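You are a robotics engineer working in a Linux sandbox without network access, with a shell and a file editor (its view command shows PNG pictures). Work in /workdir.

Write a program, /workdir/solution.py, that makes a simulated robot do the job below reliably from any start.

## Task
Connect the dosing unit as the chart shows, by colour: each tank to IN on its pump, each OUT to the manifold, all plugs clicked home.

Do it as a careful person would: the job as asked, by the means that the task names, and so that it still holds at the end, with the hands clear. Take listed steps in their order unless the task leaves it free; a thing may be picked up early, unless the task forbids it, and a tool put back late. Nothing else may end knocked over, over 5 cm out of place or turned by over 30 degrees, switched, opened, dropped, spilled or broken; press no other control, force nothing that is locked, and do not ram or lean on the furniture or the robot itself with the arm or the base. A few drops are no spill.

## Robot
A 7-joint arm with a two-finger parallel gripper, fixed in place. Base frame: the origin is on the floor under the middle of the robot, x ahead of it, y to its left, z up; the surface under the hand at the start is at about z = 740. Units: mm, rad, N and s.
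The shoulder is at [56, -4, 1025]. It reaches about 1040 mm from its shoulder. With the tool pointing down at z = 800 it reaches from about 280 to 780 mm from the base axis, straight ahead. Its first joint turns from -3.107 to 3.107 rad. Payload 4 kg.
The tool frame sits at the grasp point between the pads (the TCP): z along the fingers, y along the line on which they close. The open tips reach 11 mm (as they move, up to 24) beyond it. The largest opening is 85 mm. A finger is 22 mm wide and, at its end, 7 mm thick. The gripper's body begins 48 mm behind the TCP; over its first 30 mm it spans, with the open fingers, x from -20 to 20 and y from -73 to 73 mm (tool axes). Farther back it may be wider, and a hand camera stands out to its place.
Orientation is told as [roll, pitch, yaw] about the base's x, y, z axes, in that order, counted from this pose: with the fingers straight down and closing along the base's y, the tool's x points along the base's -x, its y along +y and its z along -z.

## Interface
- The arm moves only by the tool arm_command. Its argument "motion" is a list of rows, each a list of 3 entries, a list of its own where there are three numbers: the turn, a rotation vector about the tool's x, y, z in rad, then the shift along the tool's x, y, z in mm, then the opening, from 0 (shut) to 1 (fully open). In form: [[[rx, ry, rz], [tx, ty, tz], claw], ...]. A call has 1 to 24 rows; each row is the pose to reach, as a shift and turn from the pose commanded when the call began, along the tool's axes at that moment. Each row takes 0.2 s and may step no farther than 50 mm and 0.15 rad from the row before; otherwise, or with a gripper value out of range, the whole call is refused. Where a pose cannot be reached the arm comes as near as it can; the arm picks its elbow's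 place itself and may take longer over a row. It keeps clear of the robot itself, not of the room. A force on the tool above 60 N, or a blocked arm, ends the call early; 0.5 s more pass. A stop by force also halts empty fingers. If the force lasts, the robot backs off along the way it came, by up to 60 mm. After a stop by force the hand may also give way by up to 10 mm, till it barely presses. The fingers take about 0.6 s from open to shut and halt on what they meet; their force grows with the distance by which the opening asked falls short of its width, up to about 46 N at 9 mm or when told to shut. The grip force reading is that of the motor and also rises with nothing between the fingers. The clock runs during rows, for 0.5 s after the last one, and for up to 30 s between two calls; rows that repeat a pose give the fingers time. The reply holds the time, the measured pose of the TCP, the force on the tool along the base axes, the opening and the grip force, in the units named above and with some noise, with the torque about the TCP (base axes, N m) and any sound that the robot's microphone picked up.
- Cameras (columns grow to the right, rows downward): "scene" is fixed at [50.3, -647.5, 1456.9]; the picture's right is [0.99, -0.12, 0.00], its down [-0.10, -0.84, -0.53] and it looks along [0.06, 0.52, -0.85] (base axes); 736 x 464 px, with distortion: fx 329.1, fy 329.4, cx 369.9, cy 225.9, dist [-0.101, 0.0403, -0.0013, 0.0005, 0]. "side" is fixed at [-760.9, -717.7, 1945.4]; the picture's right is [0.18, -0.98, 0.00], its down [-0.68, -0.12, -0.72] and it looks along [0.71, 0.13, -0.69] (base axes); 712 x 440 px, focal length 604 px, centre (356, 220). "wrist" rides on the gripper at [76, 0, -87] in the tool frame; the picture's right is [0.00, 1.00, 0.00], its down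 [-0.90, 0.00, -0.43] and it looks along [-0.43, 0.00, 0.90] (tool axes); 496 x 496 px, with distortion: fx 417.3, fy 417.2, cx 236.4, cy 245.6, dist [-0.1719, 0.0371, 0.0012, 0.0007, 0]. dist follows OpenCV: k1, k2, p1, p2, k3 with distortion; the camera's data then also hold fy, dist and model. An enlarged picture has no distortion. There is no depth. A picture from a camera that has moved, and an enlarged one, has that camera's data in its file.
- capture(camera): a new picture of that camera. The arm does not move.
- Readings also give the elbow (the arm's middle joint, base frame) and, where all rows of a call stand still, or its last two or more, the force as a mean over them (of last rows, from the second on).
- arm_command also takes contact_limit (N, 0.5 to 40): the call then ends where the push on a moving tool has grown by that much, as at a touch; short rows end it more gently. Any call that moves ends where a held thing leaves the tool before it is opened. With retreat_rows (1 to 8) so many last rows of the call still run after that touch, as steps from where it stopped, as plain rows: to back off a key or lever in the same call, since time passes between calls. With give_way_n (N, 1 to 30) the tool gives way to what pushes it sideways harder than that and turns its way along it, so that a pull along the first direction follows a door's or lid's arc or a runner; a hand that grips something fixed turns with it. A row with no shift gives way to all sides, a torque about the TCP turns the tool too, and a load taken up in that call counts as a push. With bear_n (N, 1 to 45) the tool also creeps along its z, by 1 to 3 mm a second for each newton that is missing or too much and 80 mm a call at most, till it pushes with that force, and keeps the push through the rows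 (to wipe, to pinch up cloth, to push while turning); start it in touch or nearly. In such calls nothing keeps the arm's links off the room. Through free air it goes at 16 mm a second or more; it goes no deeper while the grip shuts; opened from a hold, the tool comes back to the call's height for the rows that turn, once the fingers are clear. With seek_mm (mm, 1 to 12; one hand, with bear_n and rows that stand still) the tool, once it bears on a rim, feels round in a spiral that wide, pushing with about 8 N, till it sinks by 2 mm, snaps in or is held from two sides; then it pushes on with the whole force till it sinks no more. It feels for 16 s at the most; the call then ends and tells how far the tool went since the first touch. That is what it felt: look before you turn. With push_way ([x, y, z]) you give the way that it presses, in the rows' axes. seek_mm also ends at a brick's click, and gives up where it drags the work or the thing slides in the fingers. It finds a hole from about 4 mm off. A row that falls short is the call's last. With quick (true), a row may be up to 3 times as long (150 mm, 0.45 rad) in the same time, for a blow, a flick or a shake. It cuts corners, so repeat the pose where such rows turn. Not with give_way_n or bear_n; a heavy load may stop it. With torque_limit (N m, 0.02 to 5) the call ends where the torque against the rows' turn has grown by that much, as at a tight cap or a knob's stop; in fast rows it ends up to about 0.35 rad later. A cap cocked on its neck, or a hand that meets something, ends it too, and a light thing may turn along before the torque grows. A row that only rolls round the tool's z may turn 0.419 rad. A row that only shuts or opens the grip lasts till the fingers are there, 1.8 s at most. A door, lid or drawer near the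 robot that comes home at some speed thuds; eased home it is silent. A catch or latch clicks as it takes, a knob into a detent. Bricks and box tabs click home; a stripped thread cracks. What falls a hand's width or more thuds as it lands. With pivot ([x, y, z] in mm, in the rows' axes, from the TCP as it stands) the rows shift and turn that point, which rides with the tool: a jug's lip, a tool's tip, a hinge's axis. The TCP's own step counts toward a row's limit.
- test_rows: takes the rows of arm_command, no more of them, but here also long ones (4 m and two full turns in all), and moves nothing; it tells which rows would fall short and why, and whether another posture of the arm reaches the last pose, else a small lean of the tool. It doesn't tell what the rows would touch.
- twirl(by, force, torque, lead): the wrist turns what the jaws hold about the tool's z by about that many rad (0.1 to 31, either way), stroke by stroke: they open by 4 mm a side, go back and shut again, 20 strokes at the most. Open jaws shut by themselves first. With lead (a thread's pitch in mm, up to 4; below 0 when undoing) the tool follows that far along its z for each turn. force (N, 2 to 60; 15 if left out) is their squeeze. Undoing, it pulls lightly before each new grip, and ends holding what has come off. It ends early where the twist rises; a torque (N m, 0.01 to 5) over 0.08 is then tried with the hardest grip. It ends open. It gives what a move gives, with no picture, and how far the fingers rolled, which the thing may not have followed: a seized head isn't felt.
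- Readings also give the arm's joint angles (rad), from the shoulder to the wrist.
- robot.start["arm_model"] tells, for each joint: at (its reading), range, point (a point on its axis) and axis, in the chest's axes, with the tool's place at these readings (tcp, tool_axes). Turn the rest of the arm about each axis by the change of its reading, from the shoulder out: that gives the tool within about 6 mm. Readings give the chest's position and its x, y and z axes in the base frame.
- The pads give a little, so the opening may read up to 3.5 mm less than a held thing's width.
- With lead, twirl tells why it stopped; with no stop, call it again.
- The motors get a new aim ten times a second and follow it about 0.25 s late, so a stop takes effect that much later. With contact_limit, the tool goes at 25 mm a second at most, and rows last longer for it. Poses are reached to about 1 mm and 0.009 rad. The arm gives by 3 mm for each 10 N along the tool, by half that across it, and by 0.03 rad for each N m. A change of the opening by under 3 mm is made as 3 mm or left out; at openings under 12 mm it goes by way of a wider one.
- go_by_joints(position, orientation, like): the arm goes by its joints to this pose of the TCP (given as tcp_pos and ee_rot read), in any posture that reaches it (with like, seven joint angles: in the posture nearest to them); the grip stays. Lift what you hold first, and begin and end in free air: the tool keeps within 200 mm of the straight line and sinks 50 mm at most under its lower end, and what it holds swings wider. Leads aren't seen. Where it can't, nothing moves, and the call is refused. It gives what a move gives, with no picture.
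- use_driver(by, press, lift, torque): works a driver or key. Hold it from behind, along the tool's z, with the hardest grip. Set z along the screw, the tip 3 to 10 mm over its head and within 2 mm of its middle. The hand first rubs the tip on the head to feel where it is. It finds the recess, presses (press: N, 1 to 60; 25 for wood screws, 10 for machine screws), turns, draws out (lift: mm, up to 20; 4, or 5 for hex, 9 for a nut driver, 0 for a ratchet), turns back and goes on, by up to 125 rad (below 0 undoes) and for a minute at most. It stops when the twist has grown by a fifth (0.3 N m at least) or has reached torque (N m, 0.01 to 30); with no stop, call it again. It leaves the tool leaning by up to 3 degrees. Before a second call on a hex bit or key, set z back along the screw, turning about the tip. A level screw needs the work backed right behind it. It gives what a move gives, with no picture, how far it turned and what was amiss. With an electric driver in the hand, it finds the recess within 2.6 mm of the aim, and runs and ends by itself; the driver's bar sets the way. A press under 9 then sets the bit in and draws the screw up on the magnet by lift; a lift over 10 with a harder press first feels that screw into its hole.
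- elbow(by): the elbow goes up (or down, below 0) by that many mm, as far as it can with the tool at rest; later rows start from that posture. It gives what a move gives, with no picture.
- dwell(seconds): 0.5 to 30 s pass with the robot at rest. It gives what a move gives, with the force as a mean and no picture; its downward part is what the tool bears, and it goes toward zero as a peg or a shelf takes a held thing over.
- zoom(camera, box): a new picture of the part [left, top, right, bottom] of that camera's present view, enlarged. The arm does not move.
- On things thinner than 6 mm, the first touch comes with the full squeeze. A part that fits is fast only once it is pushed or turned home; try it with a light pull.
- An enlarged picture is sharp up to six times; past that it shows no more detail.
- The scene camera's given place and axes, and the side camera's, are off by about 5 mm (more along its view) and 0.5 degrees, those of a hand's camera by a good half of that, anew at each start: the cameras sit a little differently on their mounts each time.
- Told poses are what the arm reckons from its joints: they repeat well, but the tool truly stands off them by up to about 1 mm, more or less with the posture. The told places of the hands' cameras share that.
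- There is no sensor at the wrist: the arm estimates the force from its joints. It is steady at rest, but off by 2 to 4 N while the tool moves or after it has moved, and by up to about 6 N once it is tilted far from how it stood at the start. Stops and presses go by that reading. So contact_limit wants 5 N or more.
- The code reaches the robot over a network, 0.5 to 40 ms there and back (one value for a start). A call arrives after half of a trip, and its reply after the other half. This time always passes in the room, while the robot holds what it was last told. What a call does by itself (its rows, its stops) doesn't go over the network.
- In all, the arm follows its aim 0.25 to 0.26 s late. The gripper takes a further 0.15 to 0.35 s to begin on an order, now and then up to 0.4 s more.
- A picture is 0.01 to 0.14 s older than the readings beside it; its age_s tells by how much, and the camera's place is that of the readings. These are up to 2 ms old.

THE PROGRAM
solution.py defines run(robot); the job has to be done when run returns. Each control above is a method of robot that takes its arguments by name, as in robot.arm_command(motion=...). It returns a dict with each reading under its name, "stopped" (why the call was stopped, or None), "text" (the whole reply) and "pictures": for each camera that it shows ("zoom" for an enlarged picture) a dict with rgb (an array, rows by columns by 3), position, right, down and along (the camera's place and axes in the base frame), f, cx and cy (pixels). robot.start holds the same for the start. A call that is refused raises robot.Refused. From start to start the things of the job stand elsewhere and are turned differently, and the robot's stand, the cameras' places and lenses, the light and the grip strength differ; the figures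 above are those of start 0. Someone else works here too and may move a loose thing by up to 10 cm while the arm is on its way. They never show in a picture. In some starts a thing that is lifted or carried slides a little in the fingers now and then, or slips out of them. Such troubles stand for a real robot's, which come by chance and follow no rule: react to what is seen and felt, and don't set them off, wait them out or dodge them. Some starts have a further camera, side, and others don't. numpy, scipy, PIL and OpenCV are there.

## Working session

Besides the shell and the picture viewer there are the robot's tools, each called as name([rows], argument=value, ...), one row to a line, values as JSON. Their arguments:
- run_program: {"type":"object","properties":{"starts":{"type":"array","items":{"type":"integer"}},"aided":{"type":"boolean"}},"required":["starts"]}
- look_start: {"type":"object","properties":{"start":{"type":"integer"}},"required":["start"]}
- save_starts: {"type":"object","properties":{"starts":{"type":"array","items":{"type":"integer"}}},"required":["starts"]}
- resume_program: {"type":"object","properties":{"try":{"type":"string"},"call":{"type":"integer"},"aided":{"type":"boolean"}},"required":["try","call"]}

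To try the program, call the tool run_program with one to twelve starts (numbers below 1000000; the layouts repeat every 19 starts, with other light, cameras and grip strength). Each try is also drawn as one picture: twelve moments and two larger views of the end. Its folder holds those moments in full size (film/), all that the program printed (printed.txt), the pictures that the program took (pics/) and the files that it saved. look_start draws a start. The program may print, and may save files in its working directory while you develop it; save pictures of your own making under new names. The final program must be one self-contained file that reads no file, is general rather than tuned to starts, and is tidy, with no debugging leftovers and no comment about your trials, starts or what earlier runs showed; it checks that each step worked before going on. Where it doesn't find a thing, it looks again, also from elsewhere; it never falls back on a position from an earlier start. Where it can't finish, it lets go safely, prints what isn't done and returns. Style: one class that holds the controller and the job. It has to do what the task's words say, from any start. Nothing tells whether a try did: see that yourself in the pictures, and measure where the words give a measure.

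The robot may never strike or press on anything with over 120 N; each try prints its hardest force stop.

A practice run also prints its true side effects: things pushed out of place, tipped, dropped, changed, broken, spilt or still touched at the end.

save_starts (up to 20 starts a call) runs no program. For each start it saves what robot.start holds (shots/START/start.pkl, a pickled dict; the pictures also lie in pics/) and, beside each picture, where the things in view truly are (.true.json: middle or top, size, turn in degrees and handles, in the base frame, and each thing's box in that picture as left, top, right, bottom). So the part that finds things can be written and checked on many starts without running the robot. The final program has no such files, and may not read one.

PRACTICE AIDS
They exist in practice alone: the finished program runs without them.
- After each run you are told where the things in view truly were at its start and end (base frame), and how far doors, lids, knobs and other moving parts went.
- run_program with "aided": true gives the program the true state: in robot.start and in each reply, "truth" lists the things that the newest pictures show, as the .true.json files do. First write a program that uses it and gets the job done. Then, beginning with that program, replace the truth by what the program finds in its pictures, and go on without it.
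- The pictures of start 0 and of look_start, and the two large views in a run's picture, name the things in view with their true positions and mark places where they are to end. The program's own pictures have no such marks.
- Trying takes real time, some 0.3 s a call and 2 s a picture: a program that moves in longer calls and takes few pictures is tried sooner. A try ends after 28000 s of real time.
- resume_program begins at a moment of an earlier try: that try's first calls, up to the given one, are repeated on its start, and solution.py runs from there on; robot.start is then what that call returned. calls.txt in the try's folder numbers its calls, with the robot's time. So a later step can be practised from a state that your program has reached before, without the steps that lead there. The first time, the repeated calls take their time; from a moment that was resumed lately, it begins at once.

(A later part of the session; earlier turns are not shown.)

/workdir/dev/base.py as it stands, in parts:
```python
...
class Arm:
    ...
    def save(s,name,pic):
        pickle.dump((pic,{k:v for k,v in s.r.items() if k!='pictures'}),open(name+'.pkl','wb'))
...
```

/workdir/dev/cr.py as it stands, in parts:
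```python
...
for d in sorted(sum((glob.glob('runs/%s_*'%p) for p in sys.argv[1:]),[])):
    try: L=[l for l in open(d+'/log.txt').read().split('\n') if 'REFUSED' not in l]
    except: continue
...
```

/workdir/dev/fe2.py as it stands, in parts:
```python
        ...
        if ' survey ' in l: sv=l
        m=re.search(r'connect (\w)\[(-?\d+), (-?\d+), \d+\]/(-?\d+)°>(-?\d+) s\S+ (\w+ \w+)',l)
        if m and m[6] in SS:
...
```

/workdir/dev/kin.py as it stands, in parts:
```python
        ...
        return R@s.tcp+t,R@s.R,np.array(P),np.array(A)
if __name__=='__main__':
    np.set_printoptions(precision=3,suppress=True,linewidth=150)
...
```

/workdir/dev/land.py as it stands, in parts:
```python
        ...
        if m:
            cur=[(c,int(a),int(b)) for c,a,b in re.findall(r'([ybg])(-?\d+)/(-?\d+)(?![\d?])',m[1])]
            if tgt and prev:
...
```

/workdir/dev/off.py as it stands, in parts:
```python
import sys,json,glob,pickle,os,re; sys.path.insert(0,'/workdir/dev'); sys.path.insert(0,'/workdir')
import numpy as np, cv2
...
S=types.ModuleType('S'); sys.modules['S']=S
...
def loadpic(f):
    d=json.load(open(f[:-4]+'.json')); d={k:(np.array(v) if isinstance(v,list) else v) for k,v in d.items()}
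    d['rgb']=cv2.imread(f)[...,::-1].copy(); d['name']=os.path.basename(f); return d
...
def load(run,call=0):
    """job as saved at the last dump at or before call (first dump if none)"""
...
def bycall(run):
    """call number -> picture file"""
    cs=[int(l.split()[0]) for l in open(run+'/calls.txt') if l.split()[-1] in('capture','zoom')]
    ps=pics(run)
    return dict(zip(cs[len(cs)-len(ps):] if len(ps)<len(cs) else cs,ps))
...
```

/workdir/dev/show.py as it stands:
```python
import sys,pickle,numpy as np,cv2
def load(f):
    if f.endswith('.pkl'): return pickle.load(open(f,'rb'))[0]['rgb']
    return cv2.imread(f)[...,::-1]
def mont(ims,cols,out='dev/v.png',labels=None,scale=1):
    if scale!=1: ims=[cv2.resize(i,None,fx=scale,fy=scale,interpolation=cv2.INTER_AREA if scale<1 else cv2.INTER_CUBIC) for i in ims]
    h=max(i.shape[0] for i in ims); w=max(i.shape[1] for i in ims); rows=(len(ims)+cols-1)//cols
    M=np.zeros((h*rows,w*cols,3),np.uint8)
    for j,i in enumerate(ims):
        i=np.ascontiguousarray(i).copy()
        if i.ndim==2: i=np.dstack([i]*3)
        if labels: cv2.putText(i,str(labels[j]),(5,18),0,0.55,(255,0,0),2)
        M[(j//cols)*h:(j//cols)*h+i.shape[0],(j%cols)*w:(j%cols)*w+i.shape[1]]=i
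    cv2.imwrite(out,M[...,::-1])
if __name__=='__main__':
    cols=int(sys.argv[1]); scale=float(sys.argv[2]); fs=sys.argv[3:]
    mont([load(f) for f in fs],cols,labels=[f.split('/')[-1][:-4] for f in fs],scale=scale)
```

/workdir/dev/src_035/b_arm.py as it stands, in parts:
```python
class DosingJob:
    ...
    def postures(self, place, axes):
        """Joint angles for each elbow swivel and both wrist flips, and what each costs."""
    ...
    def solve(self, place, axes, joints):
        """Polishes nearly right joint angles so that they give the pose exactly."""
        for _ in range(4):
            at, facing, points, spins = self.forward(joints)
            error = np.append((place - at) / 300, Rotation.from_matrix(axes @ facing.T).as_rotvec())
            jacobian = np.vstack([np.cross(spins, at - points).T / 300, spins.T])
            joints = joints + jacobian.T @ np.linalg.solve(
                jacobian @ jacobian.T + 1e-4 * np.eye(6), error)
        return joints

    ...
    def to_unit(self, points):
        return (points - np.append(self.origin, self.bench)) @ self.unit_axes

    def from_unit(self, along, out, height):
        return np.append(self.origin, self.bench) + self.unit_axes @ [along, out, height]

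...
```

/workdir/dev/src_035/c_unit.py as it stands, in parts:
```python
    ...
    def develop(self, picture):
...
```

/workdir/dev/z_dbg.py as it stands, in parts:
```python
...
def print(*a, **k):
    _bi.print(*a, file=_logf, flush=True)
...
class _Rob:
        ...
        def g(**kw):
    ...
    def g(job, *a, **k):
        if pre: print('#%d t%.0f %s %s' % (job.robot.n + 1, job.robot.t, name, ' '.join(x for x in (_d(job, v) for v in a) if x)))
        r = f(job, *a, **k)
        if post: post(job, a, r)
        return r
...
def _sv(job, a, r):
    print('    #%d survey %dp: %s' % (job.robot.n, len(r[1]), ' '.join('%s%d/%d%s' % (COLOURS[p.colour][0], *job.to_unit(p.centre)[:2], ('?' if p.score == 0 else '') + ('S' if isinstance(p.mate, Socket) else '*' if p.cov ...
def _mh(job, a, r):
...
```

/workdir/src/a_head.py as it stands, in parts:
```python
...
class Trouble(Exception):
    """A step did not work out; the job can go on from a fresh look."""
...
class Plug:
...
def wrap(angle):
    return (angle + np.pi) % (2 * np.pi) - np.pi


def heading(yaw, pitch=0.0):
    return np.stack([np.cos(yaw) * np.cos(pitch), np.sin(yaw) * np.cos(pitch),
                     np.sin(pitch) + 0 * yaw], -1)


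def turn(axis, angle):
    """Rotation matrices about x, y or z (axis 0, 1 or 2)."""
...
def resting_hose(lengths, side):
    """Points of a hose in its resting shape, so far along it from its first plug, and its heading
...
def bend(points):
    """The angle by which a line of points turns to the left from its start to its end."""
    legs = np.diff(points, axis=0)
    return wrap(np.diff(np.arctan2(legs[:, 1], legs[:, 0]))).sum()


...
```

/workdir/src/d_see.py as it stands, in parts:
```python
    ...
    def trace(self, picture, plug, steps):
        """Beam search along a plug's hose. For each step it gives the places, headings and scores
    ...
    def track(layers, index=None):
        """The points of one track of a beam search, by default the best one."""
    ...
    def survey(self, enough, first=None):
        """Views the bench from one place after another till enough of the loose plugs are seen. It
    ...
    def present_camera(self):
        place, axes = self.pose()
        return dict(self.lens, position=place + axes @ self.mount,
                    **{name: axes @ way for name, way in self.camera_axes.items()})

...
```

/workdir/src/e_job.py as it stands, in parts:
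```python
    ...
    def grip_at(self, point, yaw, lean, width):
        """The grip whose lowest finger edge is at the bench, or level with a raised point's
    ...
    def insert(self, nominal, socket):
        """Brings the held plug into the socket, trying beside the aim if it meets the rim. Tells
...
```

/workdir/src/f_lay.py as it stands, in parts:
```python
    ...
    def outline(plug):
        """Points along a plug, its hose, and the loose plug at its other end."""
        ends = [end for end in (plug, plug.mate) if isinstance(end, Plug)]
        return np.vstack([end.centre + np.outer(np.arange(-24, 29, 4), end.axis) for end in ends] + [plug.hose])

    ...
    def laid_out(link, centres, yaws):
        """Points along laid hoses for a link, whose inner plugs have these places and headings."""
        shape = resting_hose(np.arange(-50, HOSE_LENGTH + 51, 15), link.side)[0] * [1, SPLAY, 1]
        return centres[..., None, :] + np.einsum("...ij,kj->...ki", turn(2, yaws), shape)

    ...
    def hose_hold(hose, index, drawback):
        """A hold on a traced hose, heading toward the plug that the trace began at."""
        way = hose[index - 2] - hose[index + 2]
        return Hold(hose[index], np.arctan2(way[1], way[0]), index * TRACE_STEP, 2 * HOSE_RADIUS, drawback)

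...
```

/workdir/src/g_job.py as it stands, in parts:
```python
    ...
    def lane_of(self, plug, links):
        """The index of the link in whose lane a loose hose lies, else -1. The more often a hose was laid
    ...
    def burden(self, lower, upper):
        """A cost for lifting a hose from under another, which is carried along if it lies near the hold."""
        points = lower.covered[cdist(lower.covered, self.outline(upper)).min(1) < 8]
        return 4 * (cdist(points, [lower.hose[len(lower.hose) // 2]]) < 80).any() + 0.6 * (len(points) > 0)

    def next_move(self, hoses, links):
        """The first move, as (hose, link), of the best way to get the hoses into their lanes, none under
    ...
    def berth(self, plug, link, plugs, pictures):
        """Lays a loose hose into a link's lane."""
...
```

```bash
cd /workdir; cat > dev/t21.py <<'EOF'
# landing of lifted hoses: skew before against heading error after
import sys; sys.path.insert(0,'/workdir/dev')
from off import *
rows=[]
def plugs_of(line): return [(m[0],float(m[1]),float(m[2])) for m in re.findall(r' ([ybg])(-?\d+)/(-?\d+)',line)]
for run in sorted(sum([glob.glob('/workdir/runs/%s_*'%p) for p in sys.argv[1:]],[])):
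    L=open(run+'/log.txt').read().split('\n'); job,_=load(run,60); bc=bycall(run)
    for i,l in enumerate(L):
        m=re.match(r'#(\d+) t\d+ berth (\w)\[(-?\d+), (-?\d+), \d+\]/(-?\d+)°>(-?\d+) .* link (\w+) (\w+)',l)
        if not m or ' survey ' not in L[i-1] or 'grip' not in L[i+2] or ' survey ' not in L[i+3]: continue
        call=int(m[1]); col='ybg'.index(m[2]); side=1 if m[8]=='OUT' else -1
        t=re.search(r'\[(-?\d+), (-?\d+), \d+\]/(-?\d+)',L[i+1]); g=re.search(r'grip\[(-?\d+), (-?\d+), \d+\] w6 lean(-?\d+)',L[i+2])
        if not t or not g: continue
        before=plugs_of(L[i-1]); after=plugs_of(L[i+3])
        new=[a for a in after if a[0]==m[2] and all(b[0]!=a[0] or np.hypot(a[1]-b[1],a[2]-b[2])>4 for b in before)]
        mate=[b for b in before if b[0]==m[2] and abs(b[1]-int(m[6]))<=1]
        if len(new)!=2 or not mate: continue
        plug=S.Plug(col,job.from_unit(int(m[3]),int(m[4]),8),S.heading(job.facing+np.radians(int(m[5]))))
        npic=int(re.search(r'(\d+)p',L[i-1])[1]); cs=[c for c in sorted(bc) if c<call][-npic:]
        best=None
        for c in cs:
            p=loadpic(bc[c])
            if np.linalg.norm((p['position']-plug.centre)[:2])>300: continue
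            p=job.develop(p); lay=job.trace(p,plug,80); sc=lay[-1][2].max()
            if best is None or sc>best[0]: best=sc,job.track(lay)
        if best is None or best[0]<50: continue
        hose=best[1]; gp=job.from_unit(int(g[1]),int(g[2]),4); k=np.linalg.norm(hose-gp,axis=1).argmin()
        if not 3<k<len(hose)-4: continue
        mid=(plug.centre+job.from_unit(*mate[0][1:],8))/2
        ahead=mid-hose[40]; ay=np.arctan2(ahead[1],ahead[0])
        hold=job.hose_hold(hose,k,0); s=np.sign(S.bend(hose[15:-15]))
        ry=S.resting_hose(np.array([201+np.clip((k-40)*5,-70,70)]),s)[1][0]
        skew=S.wrap(ay-(hold.yaw-ry))
        syaw=job.facing+np.radians(int(t[3])); sc=job.from_unit(int(t[1]),int(t[2]),8)
        apex=sc+S.turn(2,syaw)@S.resting_hose(np.array([201.]),side)[0][0]
        am=job.from_unit((new[0][1]+new[1][1])/2,(new[0][2]+new[1][2])/2,8)-apex
        err=S.wrap(np.arctan2(am[1],am[0])-syaw)
        w0=np.hypot(int(m[3])-mate[0][1],int(m[4])-mate[0][2]); w1=np.hypot(new[0][1]-new[1][1],new[0][2]-new[1][2])
        rad=np.linalg.norm(hose[31]-hose[49])
        rows.append((np.degrees(skew),np.degrees(err),w0,w1,(k-40)*5,rad,side,np.linalg.norm(am[:2]),int(g[3])))
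        print(os.path.basename(run)[4:],call,'skew %4.0f err %4.0f w0 %3.0f w1 %3.0f off %3.0f chord %3.0f side %2d len %3.0f lean %d'%rows[-1],flush=True)
np.save('/workdir/dev/t21.npy',np.array(rows))
EOF
time python3 dev/t21.py 032 035 023 > dev/t21.txt; wc -l dev/t21.txt; python3 - <<'EOF'
import numpy as np
r=np.load('/workdir/dev/t21.npy')
print('n',len(r),'err rms',r[:,1].std(),'skew rms',r[:,0].std(),'corr',np.corrcoef(r[:,0],r[:,1])[0,1])
for name,X in (('skew',r[:,[0]]),('skew,side',r[:,[0,6]]),('side',r[:,[6]])):
    b=np.linalg.lstsq(X,r[:,1],rcond=None)[0]; print(name,b,(r[:,1]-X@b).std())
EOF
awk '($4>12||$4<-12||$6>14||$6<-14)' dev/t21.txt
```

```text
207 dev/t21.txt
n 207 err rms 14.78669344757656 skew rms 13.184609000749731 corr 0.6432223600675919
skew [0.72085795] 11.321869171879031
skew,side [ 0.72320799 -2.60883573] 11.010847237007146
side [-2.49499244] 14.583349115297247
start79 48 skew  -14 err   -5 w0  84 w1 167 off   0 chord  74 side  1 len 191 lean 0
start79 243 skew   -3 err   25 w0 168 w1  91 off  40 chord  78 side  1 len 207 lean 0
start79 274 skew    8 err   23 w0  91 w1  85 off  45 chord  76 side  1 len 208 lean 0
start79 370 skew   13 err    6 w0  91 w1  84 off   0 chord  76 side  1 len 195 lean 0
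start80 225 skew    5 err   19 w0  91 w1 106 off -25 chord  77 side -1 len 195 lean 0
start80 681 skew  -22 err  -15 w0  24 w1  29 off -105 chord  76 side  1 len 165 lean 0
start82 51 skew  -12 err  -25 w0  77 w1  20 off  60 chord  82 side -1 len 210 lean 20
start82 282 skew   -2 err  -21 w0  56 w1 103 off  40 chord  70 side -1 len 197 lean 0
start83 48 skew    9 err   27 w0  94 w1  78 off -30 chord  77 side -1 len 203 lean 0
start83 123 skew    6 err  -20 w0  90 w1  86 off  35 chord  71 side -1 len 200 lean 0
start83 200 skew   -6 err  -16 w0  90 w1  77 off  20 chord  72 side  1 len 197 lean 0
start84 127 skew   10 err   17 w0  87 w1 104 off -25 chord  71 side  1 len 212 lean 0
start84 205 skew   -7 err   19 w0 118 w1  25 off  60 chord  76 side -1 len 206 lean 0
start84 281 skew   -1 err  -17 w0 104 w1 142 off  15 chord  73 side  1 len 194 lean 0
start85 195 skew  -14 err   19 w0  91 w1  23 off  60 chord  78 side  1 len 199 lean 0
start85 387 skew   -8 err  -15 w0  23 w1  58 off -20 chord  71 side -1 len 201 lean -20
start86 54 skew  -10 err  -22 w0  90 w1  25 off -60 chord  79 side  1 len 201 lean 0
start86 104 skew   -1 err   26 w0  91 w1  52 off  40 chord  78 side -1 len 197 lean 0
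start86 145 skew   10 err   17 w0  20 w1  24 off -10 chord  66 side -1 len 201 lean 0
start86 223 skew    1 err  -19 w0  87 w1  79 off  40 chord  73 side -1 len 204 lean 0
start88 48 skew   -3 err   18 w0 109 w1  99 off  35 chord  79 side -1 len 198 lean 0
start88 128 skew    5 err   19 w0  86 w1  96 off -25 chord  77 side  1 len 207 lean 0
start89 51 skew   12 err  -17 w0  75 w1  37 off  70 chord  78 side  1 len 194 lean 0
start89 92 skew    8 err  -18 w0  72 w1  57 off  50 chord  71 side  1 len 200 lean 0
start89 168 skew    6 err  -15 w0  85 w1  71 off  25 chord  79 side -1 len 199 lean -20
start89 207 skew  -14 err   17 w0 108 w1  39 off -65 chord  78 side  1 len 216 lean 0
start89 245 skew    6 err   20 w0  59 w1 115 off  30 chord  72 side -1 len 197 lean 0
start89 285 skew  -14 err   -1 w0  46 w1  61 off  15 chord  74 side -1 len 197 lean 0
start89 324 skew    4 err  -19 w0 127 w1  61 off  30 chord  73 side  1 len 198 lean 0
start89 361 skew   45 err   39 w0  48 w1  35 off  50 chord  49 side  1 len 206 lean 0
start89 400 skew  -57 err  -41 w0  36 w1 110 off  40 chord  40 side  1 len 206 lean 0
start90 95 skew    1 err   16 w0  86 w1  36 off  55 chord  77 side -1 len 195 lean 0
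start90 211 skew   14 err    2 w0  87 w1 115 off   5 chord  80 side  1 len 191 lean 0
start90 291 skew  -13 err   -1 w0  92 w1 141 off   5 chord  73 side -1 len 194 lean 0
start91 54 skew  -16 err   -7 w0  90 w1  97 off   0 chord  77 side -1 len 195 lean 0
start91 102 skew   -8 err  -18 w0  91 w1  27 off -100 chord  73 side  1 len 171 lean 0
start91 173 skew  -16 err  -17 w0  39 w1  72 off -35 chord  72 side  1 len 205 lean 0
start92 227 skew  -13 err   -3 w0  89 w1 135 off   5 chord  72 side -1 len 195 lean 0
start92 397 skew  -20 err  -19 w0  53 w1  33 off   5 chord  53 side  1 len 200 lean 0
start93 171 skew  -12 err  -17 w0  91 w1  84 off  -5 chord  73 side  1 len 195 lean 0
start93 749 skew  -37 err  -30 w0 120 w1  16 off  15 chord  37 side  1 len 207 lean 20
start93 812 skew   42 err   31 w0  77 w1  42 off -10 chord  47 side  1 len 207 lean 20
start93 845 skew   35 err   27 w0  41 w1  18 off  10 chord  42 side  1 len 207 lean 0
start93 939 skew   27 err   18 w0  21 w1  47 off  15 chord  45 side  1 len 209 lean 20
start95 46 skew    8 err  -17 w0 126 w1  58 off -30 chord  80 side  1 len 199 lean 0
start95 86 skew   -8 err   18 w0  90 w1  30 off  55 chord  78 side -1 len 195 lean 0
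start95 164 skew  -10 err  -23 w0  46 w1 118 off -10 chord  72 side  1 len 197 lean 0
start96 176 skew  -10 err   17 w0 133 w1  14 off -65 chord  73 side -1 len 212 lean 0
start96 212 skew  -18 err  -19 w0  68 w1 101 off -10 chord  72 side  1 len 194 lean 0
start96 320 skew   36 err   35 w0  64 w1  15 off -20 chord  40 side -1 len 213 lean 20
start96 399 skew   35 err   34 w0  18 w1  17 off  30 chord  35 side -1 len 210 lean 20
start100 269 skew  -13 err  -13 w0  30 w1 127 off -10 chord  71 side -1 len 201 lean 0
start101 57 skew   -3 err   19 w0  78 w1  16 off -65 chord  80 side -1 len 204 lean 0
start101 178 skew   -6 err  -19 w0  90 w1 113 off  10 chord  72 side  1 len 194 lean 0
start101 216 skew  -26 err  -28 w0  15 w1  24 off -20 chord  40 side  1 len 213 lean 0
start102 118 skew    2 err  -17 w0  90 w1  60 off  30 chord  72 side -1 len 201 lean 0
start102 191 skew   -3 err  -17 w0  89 w1  99 off  20 chord  72 side  1 len 196 lean 0
start103 121 skew    9 err   15 w0  86 w1 103 off -25 chord  72 side  1 len 212 lean 0
start103 198 skew   -5 err   20 w0 117 w1  26 off  60 chord  75 side -1 len 209 lean 0
start104 134 skew  -13 err   16 w0  91 w1  32 off  60 chord  78 side  1 len 201 lean 0
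start105 93 skew    1 err   22 w0  91 w1  69 off  40 chord  78 side -1 len 201 lean 0
start105 128 skew   27 err   19 w0  30 w1  82 off -10 chord  72 side -1 len 195 lean 0
start105 167 skew    3 err  -17 w0  87 w1  79 off  40 chord  73 side -1 len 206 lean 0
start106 235 skew    3 err   16 w0  83 w1 136 off  20 chord  72 side -1 len 196 lean 0
start107 47 skew   -2 err   20 w0 108 w1  89 off  40 chord  80 side -1 len 201 lean 0
start107 127 skew    1 err   18 w0  85 w1  88 off -35 chord  78 side  1 len 208 lean 0
start108 96 skew    7 err  -24 w0  72 w1  23 off  50 chord  71 side  1 len 195 lean 0
start108 259 skew    1 err   16 w0  23 w1 148 off -15 chord  69 side -1 len 193 lean 0
start108 336 skew   13 err  -18 w0 156 w1  64 off  50 chord  74 side  1 len 199 lean 0
start108 378 skew  -15 err   -5 w0  97 w1 141 off   0 chord  73 side -1 len 194 lean 0
start108 491 skew   57 err   48 w0  24 w1  30 off  20 chord  38 side  1 len 215 lean 0
start108 762 skew   32 err   26 w0 140 w1  31 off  50 chord  30 side  1 len 207 lean -20
start108 802 skew  -45 err  -36 w0  31 w1  88 off  25 chord  43 side  1 len 203 lean 0
start109 94 skew   -4 err   23 w0  87 w1  17 off  60 chord  77 side -1 len 205 lean 0
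start109 327 skew  -13 err   -8 w0  91 w1 125 off   0 chord  74 side -1 len 196 lean 0
start109 810 skew   24 err   40 w0  62 w1  16 off  30 chord  43 side -1 len 211 lean 0
start109 840 skew   26 err   37 w0  17 w1  30 off -25 chord  51 side -1 len 204 lean 0
start109 870 skew   31 err   37 w0  30 w1  22 off  30 chord  48 side -1 len 211 lean 0
start109 928 skew  -41 err  -41 w0  47 w1  31 off  25 chord  50 side -1 len 210 lean 0
start98 55 skew  -14 err  -12 w0  84 w1 150 off  -5 chord  72 side  1 len 192 lean 0
start98 172 skew   -6 err  -15 w0  90 w1 135 off  15 chord  71 side -1 len 196 lean 0
start99 110 skew   -7 err  -20 w0  89 w1 118 off  15 chord  71 side  1 len 196 lean 0
start99 224 skew   -5 err   15 w0  92 w1 118 off  25 chord  78 side -1 len 194 lean 0
real	1m1.930s
user	0m56.792s
sys	0m2.729s
```

```bash
cd /workdir; sed -i 's/int(g\[3\])))$/int(g[3]),s))/; s/lean %d.%rows/lean %d s %d'"'"'%rows/' dev/t21.py; python3 dev/t21.py 032 035 023 > dev/t21.txt; python3 - <<'EOF'
import numpy as np
r=np.load('/workdir/dev/t21.npy')
sk,err,w0,w1,off,ch,side,ln,lean,s=r.T
o=np.clip(off,-70,70)*s
for name,X in (('skew,off,side',np.c_[sk,o,side]),('skew,off',np.c_[sk,o]),('off',np.c_[o]),('skew,tanh',np.c_[sk,np.tanh(o/25)]),('skew,tanh,side',np.c_[sk,np.tanh(o/25),side])):
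  for m in (ch>0,ch>60,ch<=60):
    b=np.linalg.lstsq(X[m],err[m],rcond=None)[0]; print(name,m.sum(),b.round(2),(err[m]-X[m]@b).std().round(1))
for lo,hi in ((0,12),(12,27),(27,42),(42,57),(57,120)):
    m=(abs(off)>=lo)&(abs(off)<hi)&(ch>60); print(lo,hi,m.sum(),'w1',np.percentile(w1[m],[10,50,90]).round())
EOF
awk '$14<60' dev/t21.txt; python3 dev/m.py 035_start101 3 0 300
```

```text
skew,off,side 207 [ 0.6  -0.34 -1.65] 6.1
skew,off,side 190 [ 0.47 -0.33 -1.47] 5.9
skew,off,side 17 [ 0.75 -0.2  -3.08] 5.7
skew,off 207 [ 0.6  -0.34] 6.3
skew,off 190 [ 0.46 -0.34] 6.1
skew,off 17 [ 0.74 -0.23] 6.7
off 207 [-0.39] 10.0
off 190 [-0.33] 7.1
off 17 [-1.13] 14.2
skew,tanh 207 [  0.52 -18.92] 4.7
skew,tanh 190 [  0.45 -18.6 ] 4.6
skew,tanh 17 [  0.52 -20.63] 5.5
skew,tanh,side 207 [  0.52 -18.66  -0.83] 4.6
skew,tanh,side 190 [  0.46 -18.39  -0.72] 4.5
skew,tanh,side 17 [  0.56 -17.96  -1.94] 5.0
0 12 121 w1 [ 73. 113. 141.]
12 27 22 w1 [ 62. 101. 142.]
27 42 19 w1 [ 60.  79. 100.]
42 57 6 w1 [27. 46. 75.]
57 120 22 w1 [17. 26. 47.]
start89 361 skew   45 err   39 w0  48 w1  35 off  50 chord  49 side  1 len 206 lean 0 s -1
start89 400 skew  -57 err  -41 w0  36 w1 110 off  40 chord  40 side  1 len 206 lean 0 s 1
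start92 397 skew  -20 err  -19 w0  53 w1  33 off   5 chord  53 side  1 len 200 lean 0 s 1
start93 749 skew  -37 err  -30 w0 120 w1  16 off  15 chord  37 side  1 len 207 lean 20 s 1
start93 812 skew   42 err   31 w0  77 w1  42 off -10 chord  47 side  1 len 207 lean 20 s 1
start93 845 skew   35 err   27 w0  41 w1  18 off  10 chord  42 side  1 len 207 lean 0 s -1
start93 939 skew   27 err   18 w0  21 w1  47 off  15 chord  45 side  1 len 209 lean 20 s -1
start96 320 skew   36 err   35 w0  64 w1  15 off -20 chord  40 side -1 len 213 lean 20 s 1
start96 399 skew   35 err   34 w0  18 w1  17 off  30 chord  35 side -1 len 210 lean 20 s -1
start101 216 skew  -26 err  -28 w0  15 w1  24 off -20 chord  40 side  1 len 213 lean 0 s -1
start108 491 skew   57 err   48 w0  24 w1  30 off  20 chord  38 side  1 len 215 lean 0 s -1
start108 762 skew   32 err   26 w0 140 w1  31 off  50 chord  30 side  1 len 207 lean -20 s -1
start108 802 skew  -45 err  -36 w0  31 w1  88 off  25 chord  43 side  1 len 203 lean 0 s 1
start109 810 skew   24 err   40 w0  62 w1  16 off  30 chord  43 side -1 len 211 lean 0 s -1
start109 840 skew   26 err   37 w0  17 w1  30 off -25 chord  51 side -1 len 204 lean 0 s 1
start109 870 skew   31 err   37 w0  30 w1  22 off  30 chord  48 side -1 len 211 lean 0 s -1
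start109 928 skew  -41 err  -41 w0  47 w1  31 off  25 chord  50 side -1 len 210 lean 0 s 1
```

View /workdir/dev/v.png

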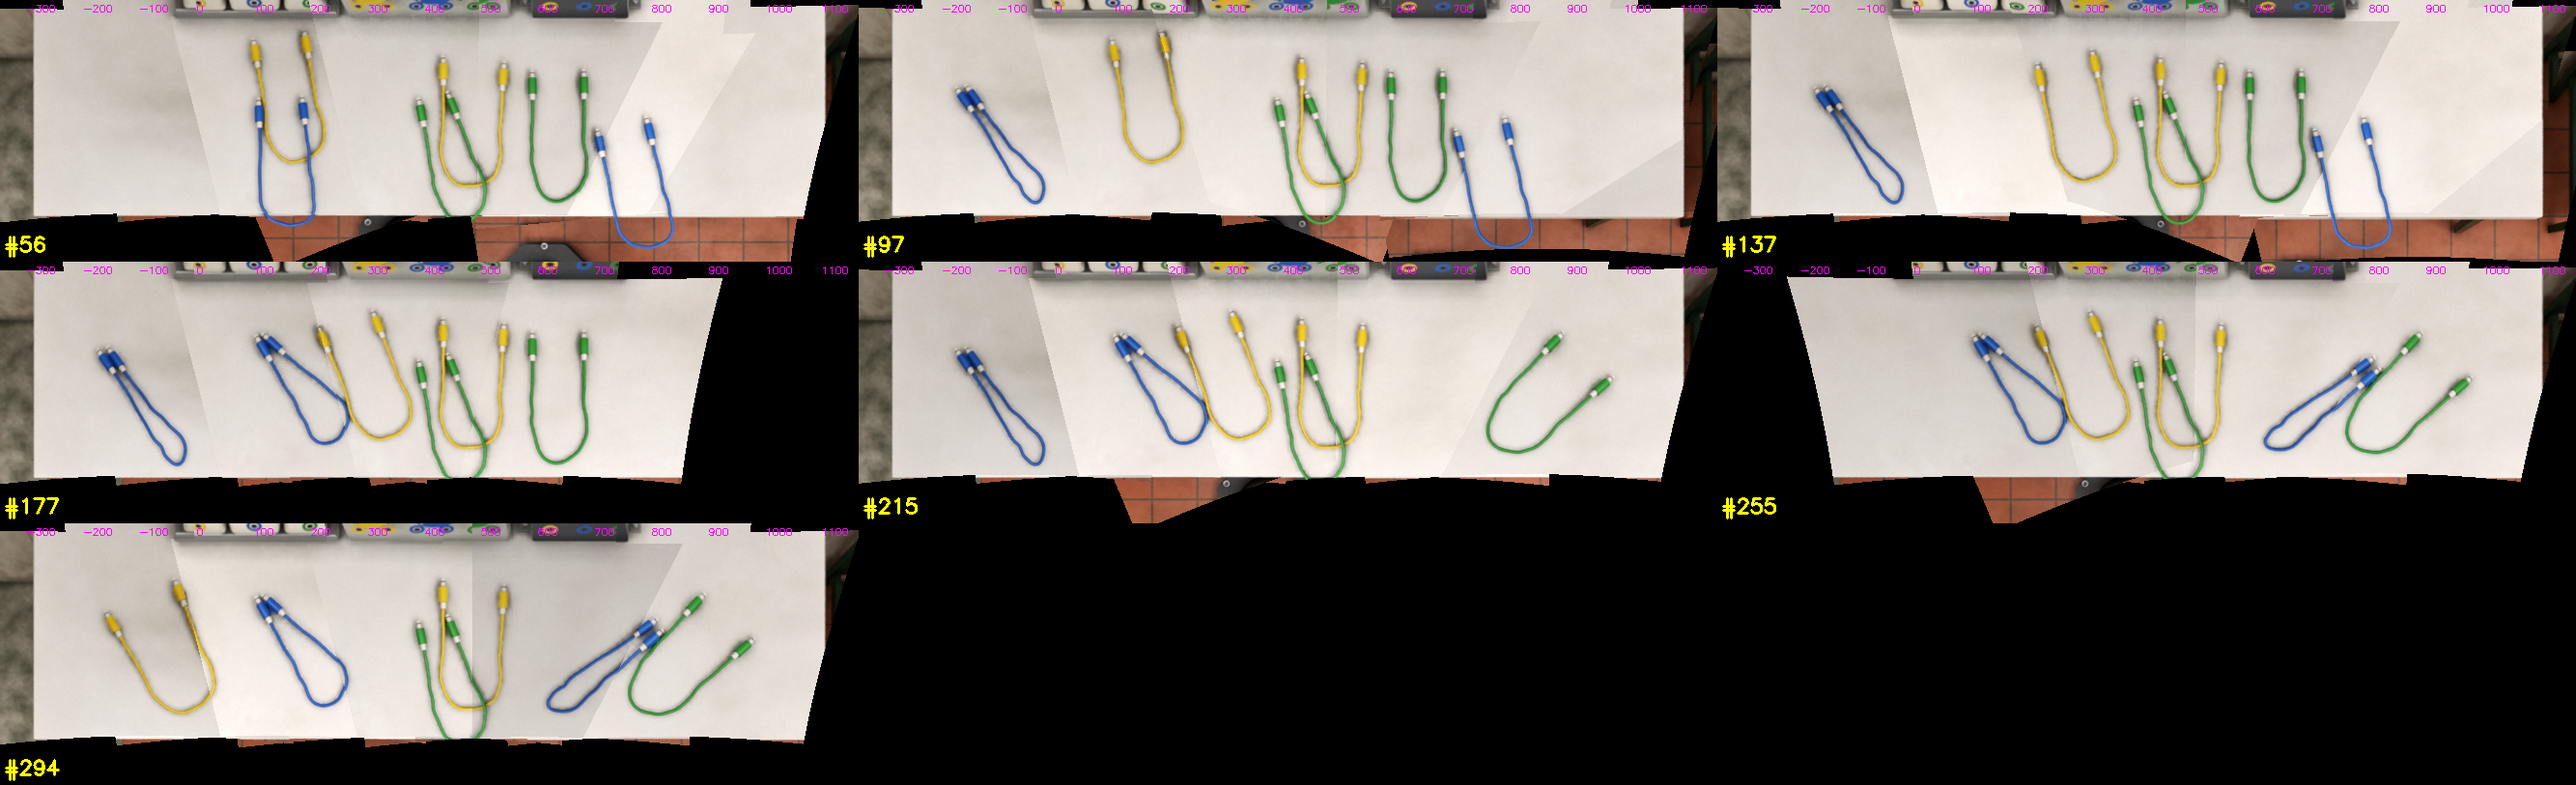

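```bash
cd /workdir
python3 - <<'EOF'
import re
s=open('/workdir/dev/t21.py').read()
s=s.replace("        print(os.path.basename(run)[4:],call,","""        h=job.hose_hold(hose,40,0); ok=[ln for ln in (0,0.35,-0.35) for f in (0,np.pi) if np.isfinite(job.postures(*(lambda g:(g.place,g.axes))(job.grip_at(h.point,h.yaw+f,ln,6)))[1]).any()]
        if abs(k-40)>=7: print('OFF',os.path.basename(run)[4:],call,'off',(k-40)*5,'mid',job.to_unit(hose[40])[:2].round(),'r %.0f'%np.linalg.norm(hose[40][:2]-job.shoulder[:2]),'reach',ok,'w1 %.0f'%w1,'chord %.0f'%rad)
        if 0: print(os.path.basename(run)[4:],call,""")
open('/workdir/dev/t22.py','w').write(s)
EOF
python3 dev/t22.py 032 035 023
```

```text
OFF start78 58 off -35 mid [287. 344.] r 313 reach [0, 0, 0.35, 0.35, -0.35, -0.35] w1 85 chord 77
OFF start79 127 off 105 mid [174. 406.] r 316 reach [0, 0, 0.35, -0.35] w1 24 chord 80
OFF start79 243 off 40 mid [769. 298.] r 408 reach [0, 0, 0.35, 0.35, -0.35, -0.35] w1 91 chord 78
OFF start79 274 off 45 mid [771. 288.] r 415 reach [0, 0, 0.35, 0.35, -0.35, -0.35] w1 85 chord 76
OFF start80 681 off -105 mid [697. 411.] r 414 reach [0, 0, 0.35, 0.35, -0.35, -0.35] w1 29 chord 76
OFF start82 51 off 60 mid [151. 357.] r 354 reach [0, 0, 0.35, 0.35, -0.35, -0.35] w1 20 chord 82
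OFF start82 133 off 95 mid [785. 402.] r 450 reach [0, 0, 0.35, 0.35, -0.35, -0.35] w1 79 chord 80
OFF start82 282 off 40 mid [463. 356.] r 272 reach [0, 0, 0.35, -0.35] w1 103 chord 70
OFF start83 123 off 35 mid [659. 352.] r 293 reach [0, 0, 0.35, -0.35] w1 86 chord 71
OFF start84 205 off 60 mid [510. 310.] r 288 reach [0, 0, 0.35, -0.35] w1 25 chord 76
OFF start85 195 off 60 mid [-43. 377.] r 455 reach [0, 0, 0.35, 0.35, -0.35, -0.35] w1 23 chord 78
OFF start86 54 off -60 mid [ 31. 363.] r 522 reach [0, 0, 0.35, 0.35, -0.35, -0.35] w1 25 chord 79
OFF start86 104 off 40 mid [124. 355.] r 448 reach [0, 0, 0.35, 0.35, -0.35, -0.35] w1 52 chord 78
OFF start86 223 off 40 mid [435. 351.] r 271 reach [0, 0, 0.35, 0.35, -0.35, -0.35] w1 79 chord 73
OFF start88 48 off 35 mid [452. 339.] r 262 reach [0, 0, 0.35, -0.35] w1 99 chord 79
OFF start89 51 off 70 mid [829. 371.] r 516 reach [0, 0, 0.35, 0.35, -0.35, -0.35] w1 37 chord 78
OFF start89 92 off 50 mid [657. 368.] r 361 reach [0, 0, 0.35, 0.35, -0.35, -0.35] w1 57 chord 71
OFF start89 207 off -65 mid [335. 352.] r 199 reach [0.35, -0.35] w1 39 chord 78
OFF start89 361 off 50 mid [403. 234.] r 322 reach [0, 0, 0.35, 0.35, -0.35, -0.35] w1 35 chord 49
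OFF start89 400 off 40 mid [414. 280.] r 279 reach [0, 0, 0.35, -0.35] w1 110 chord 40
OFF start90 95 off 55 mid [199. 376.] r 261 reach [0, 0, 0.35, -0.35] w1 36 chord 77
OFF start91 102 off -100 mid [479. 394.] r 177 reach [] w1 27 chord 73
OFF start91 173 off -35 mid [245. 290.] r 300 reach [0, 0, 0.35, 0.35, -0.35, -0.35] w1 72 chord 72
OFF start92 187 off 95 mid [256. 403.] r 354 reach [0, 0, 0.35, 0.35, -0.35, -0.35] w1 18 chord 79
OFF start93 325 off 105 mid [396. 338.] r 170 reach [] w1 35 chord 77
OFF start95 86 off 55 mid [ 33. 378.] r 325 reach [0, 0, 0.35, -0.35] w1 30 chord 78
OFF start96 70 off -80 mid [ 92. 380.] r 235 reach [0.35, -0.35] w1 47 chord 78
OFF start96 176 off -65 mid [319. 307.] r 194 reach [0.35, -0.35] w1 14 chord 73
OFF start101 57 off -65 mid [149. 366.] r 347 reach [0, 0, 0.35, 0.35, -0.35, -0.35] w1 16 chord 80
OFF start101 138 off 100 mid [783. 405.] r 449 reach [0, 0, 0.35, 0.35, -0.35, -0.35] w1 17 chord 80
OFF start102 43 off -35 mid [149. 314.] r 492 reach [0, 0, 0.35, 0.35, -0.35, -0.35] w1 82 chord 80
OFF start103 198 off 60 mid [504. 308.] r 283 reach [0, 0, 0.35, -0.35] w1 26 chord 75
OFF start104 134 off 60 mid [-43. 378.] r 454 reach [0, 0, 0.35, 0.35, -0.35, -0.35] w1 32 chord 78
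OFF start105 93 off 40 mid [124. 357.] r 447 reach [0, 0, 0.35, 0.35, -0.35, -0.35] w1 69 chord 78
OFF start105 167 off 40 mid [436. 352.] r 271 reach [0, 0, 0.35, 0.35, -0.35, -0.35] w1 79 chord 73
OFF start107 47 off 40 mid [452. 338.] r 263 reach [0, 0, 0.35, -0.35] w1 89 chord 80
OFF start107 127 off -35 mid [105. 340.] r 282 reach [0, 0, 0.35, -0.35] w1 88 chord 78
OFF start108 56 off 70 mid [830. 370.] r 516 reach [0, 0, 0.35, 0.35, -0.35, -0.35] w1 43 chord 77
OFF start108 96 off 50 mid [656. 367.] r 361 reach [0, 0, 0.35, 0.35, -0.35, -0.35] w1 23 chord 71
OFF start108 175 off -60 mid [330. 351.] r 200 reach [0.35, -0.35] w1 61 chord 78
OFF start108 336 off 50 mid [452. 362.] r 216 reach [0.35, -0.35] w1 64 chord 74
OFF start108 762 off 50 mid [374. 303.] r 249 reach [0.35, -0.35] w1 31 chord 30
OFF start109 94 off 60 mid [199. 377.] r 261 reach [0, 0, 0.35, -0.35] w1 17 chord 77
OFF start98 133 off 100 mid [170. 403.] r 310 reach [0, 0, 0.35, -0.35] w1 18 chord 81
```

```bash
cd /workdir
cat > dev/t23.py <<'EOF'
# offline: replay begin_link's survey and lane plan:  RUN survey_end_call [moves per link...]
import sys; sys.path.insert(0,'/workdir/dev')
from off import *
def replay(run,call):
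    job,_=load(run,call); bc=bycall(run)
    job.state=dict(job.state); job.state['joint angles']=job.last_joints
    line=[l for l in open(run+'/log.txt') if l.startswith('    #%d survey'%call)][0]; n=int(re.search(r'(\d+)p',line)[1])
    it=iter([job.develop(loadpic(bc[c])) for c in [c for c in sorted(bc) if c<=call][-n:]])
    def ld(*a,**k):
        try: return next(it)
        except StopIteration: raise S.Trouble('x')
    job.look_down=ld
    for l in open(run+'/log.txt'):
        m=re.match(r'#(\d+) t\d+ berth .* link (\w+ \w+)',l)
        if m and int(m[1])<call: next(k for k in job.links if str(k.inner)==m[2]).moves+=1
    return job,*job.survey(lambda seen: False)
if __name__=='__main__':
    run=glob.glob('/workdir/runs/'+sys.argv[1]+'*')[0]
    for call in map(int,sys.argv[2:]):
        job,plugs,pp=replay(run,call); U=lambda p: job.to_unit(p).round().astype(int)[:2].tolist()
        waiting=[l for l in job.links if l.ends_in==0]
        hoses=[p for i,p in enumerate(plugs) if isinstance(p.mate,S.Plug) and p.mate not in plugs[:i]]
        print(call,[str(l.inner) for l in waiting])
        for h in hoses:
            print('  ','ybg'[h.colour],U(h.centre),U(h.mate.centre),'lane',job.lane_of(h,waiting),'burden',[round(job.burden(h,u),1) for u in hoses if u is not h],
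              'blocks',[k for k,l in enumerate(waiting) if S.cdist(job.outline(h),job.laid_out(l,l.berth.centre,l.berth.yaw)).min()<20])
        m=job.next_move(hoses,waiting); print('  ->',m and (U(m[0].centre),str(m[1].inner)))
EOF
python3 dev/t23.py 035_start108 55 95 136
```

```text
55 ['green IN', 'yellow OUT', 'blue IN', 'blue OUT', 'yellow IN', 'green OUT']
   y [145, 196] [350, 145] lane -1 burden [np.float64(0.0), np.float64(0.0), np.float64(0.0), np.float64(0.0), np.float64(0.0)] blocks [0, 2]
   g [558, 185] [627, 164] lane -1 burden [np.float64(0.0), np.float64(0.0), np.float64(0.0), np.float64(0.0), np.float64(0.0)] blocks [1, 3]
   y [453, 189] [222, 157] lane -1 burden [np.float64(0.0), np.float64(0.0), np.float64(0.0), np.float64(0.0), np.float64(0.0)] blocks [0, 1]
   g [461, 140] [342, 177] lane -1 burden [np.float64(0.0), np.float64(0.0), np.float64(4.6), np.float64(0.0), np.float64(0.0)] blocks [1]
   b [58, 88] [-27, 62] lane -1 burden [np.float64(0.0), np.float64(0.0), np.float64(0.0), np.float64(0.0), np.float64(0.0)] blocks [2, 4]
   b [794, 176] [870, 170] lane -1 burden [np.float64(0.0), np.float64(0.0), np.float64(0.0), np.float64(0.0), np.float64(0.0)] blocks [3, 5]
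  -> ([794, 176], 'green OUT')
95 ['green IN', 'yellow OUT', 'blue IN', 'blue OUT', 'yellow IN', 'green OUT']
   y [145, 195] [349, 144] lane -1 burden [np.float64(0.0), np.float64(0.0), np.float64(0.0), np.float64(0.0), np.float64(0.0)] blocks [0, 2]
   g [558, 185] [627, 164] lane -1 burden [np.float64(0.0), np.float64(0.0), np.float64(0.0), np.float64(0.0), np.float64(0.0)] blocks [1, 3]
   y [453, 188] [222, 157] lane -1 burden [np.float64(0.0), np.float64(0.0), np.float64(0.0), np.float64(0.0), np.float64(0.0)] blocks [0, 1]
   g [461, 139] [342, 177] lane -1 burden [np.float64(0.0), np.float64(0.0), np.float64(4.6), np.float64(0.0), np.float64(0.0)] blocks [1]
   b [58, 88] [-28, 61] lane -1 burden [np.float64(0.0), np.float64(0.0), np.float64(0.0), np.float64(0.0), np.float64(0.0)] blocks [2, 4]
   b [867, 139] [909, 149] lane 5 burden [np.float64(0.0), np.float64(0.0), np.float64(0.0), np.float64(0.0), np.float64(0.0)] blocks [3, 5]
  -> ([558, 185], 'green OUT')
136 ['green IN', 'yellow OUT', 'blue IN', 'blue OUT', 'yellow IN', 'green OUT']
   y [145, 196] [222, 157] lane -1 burden [np.float64(0.0), np.float64(0.0), np.float64(0.0), np.float64(0.0), np.float64(0.0)] blocks [0, 2]
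   y [349, 145] [453, 189] lane -1 burden [np.float64(0.0), np.float64(0.0), np.float64(0.0), np.float64(0.0), np.float64(0.0)] blocks [0, 1]
   g [461, 140] [342, 177] lane -1 burden [np.float64(0.0), np.float64(4.6), np.float64(0.0), np.float64(0.0), np.float64(0.0)] blocks [1]
   b [59, 89] [-28, 62] lane -1 burden [np.float64(0.0), np.float64(0.0), np.float64(0.0), np.float64(0.0), np.float64(0.0)] blocks [2, 4]
   b [867, 138] [901, 152] lane 5 burden [np.float64(0.0), np.float64(0.0), np.float64(0.0), np.float64(0.0), np.float64(4.6)] blocks [3, 5]
   g [945, 172] [923, 162] lane 5 burden [np.float64(0.0), np.float64(0.0), np.float64(0.0), np.float64(0.0), np.float64(0.0)] blocks [5]
  -> ([59, 89], 'blue OUT')
```

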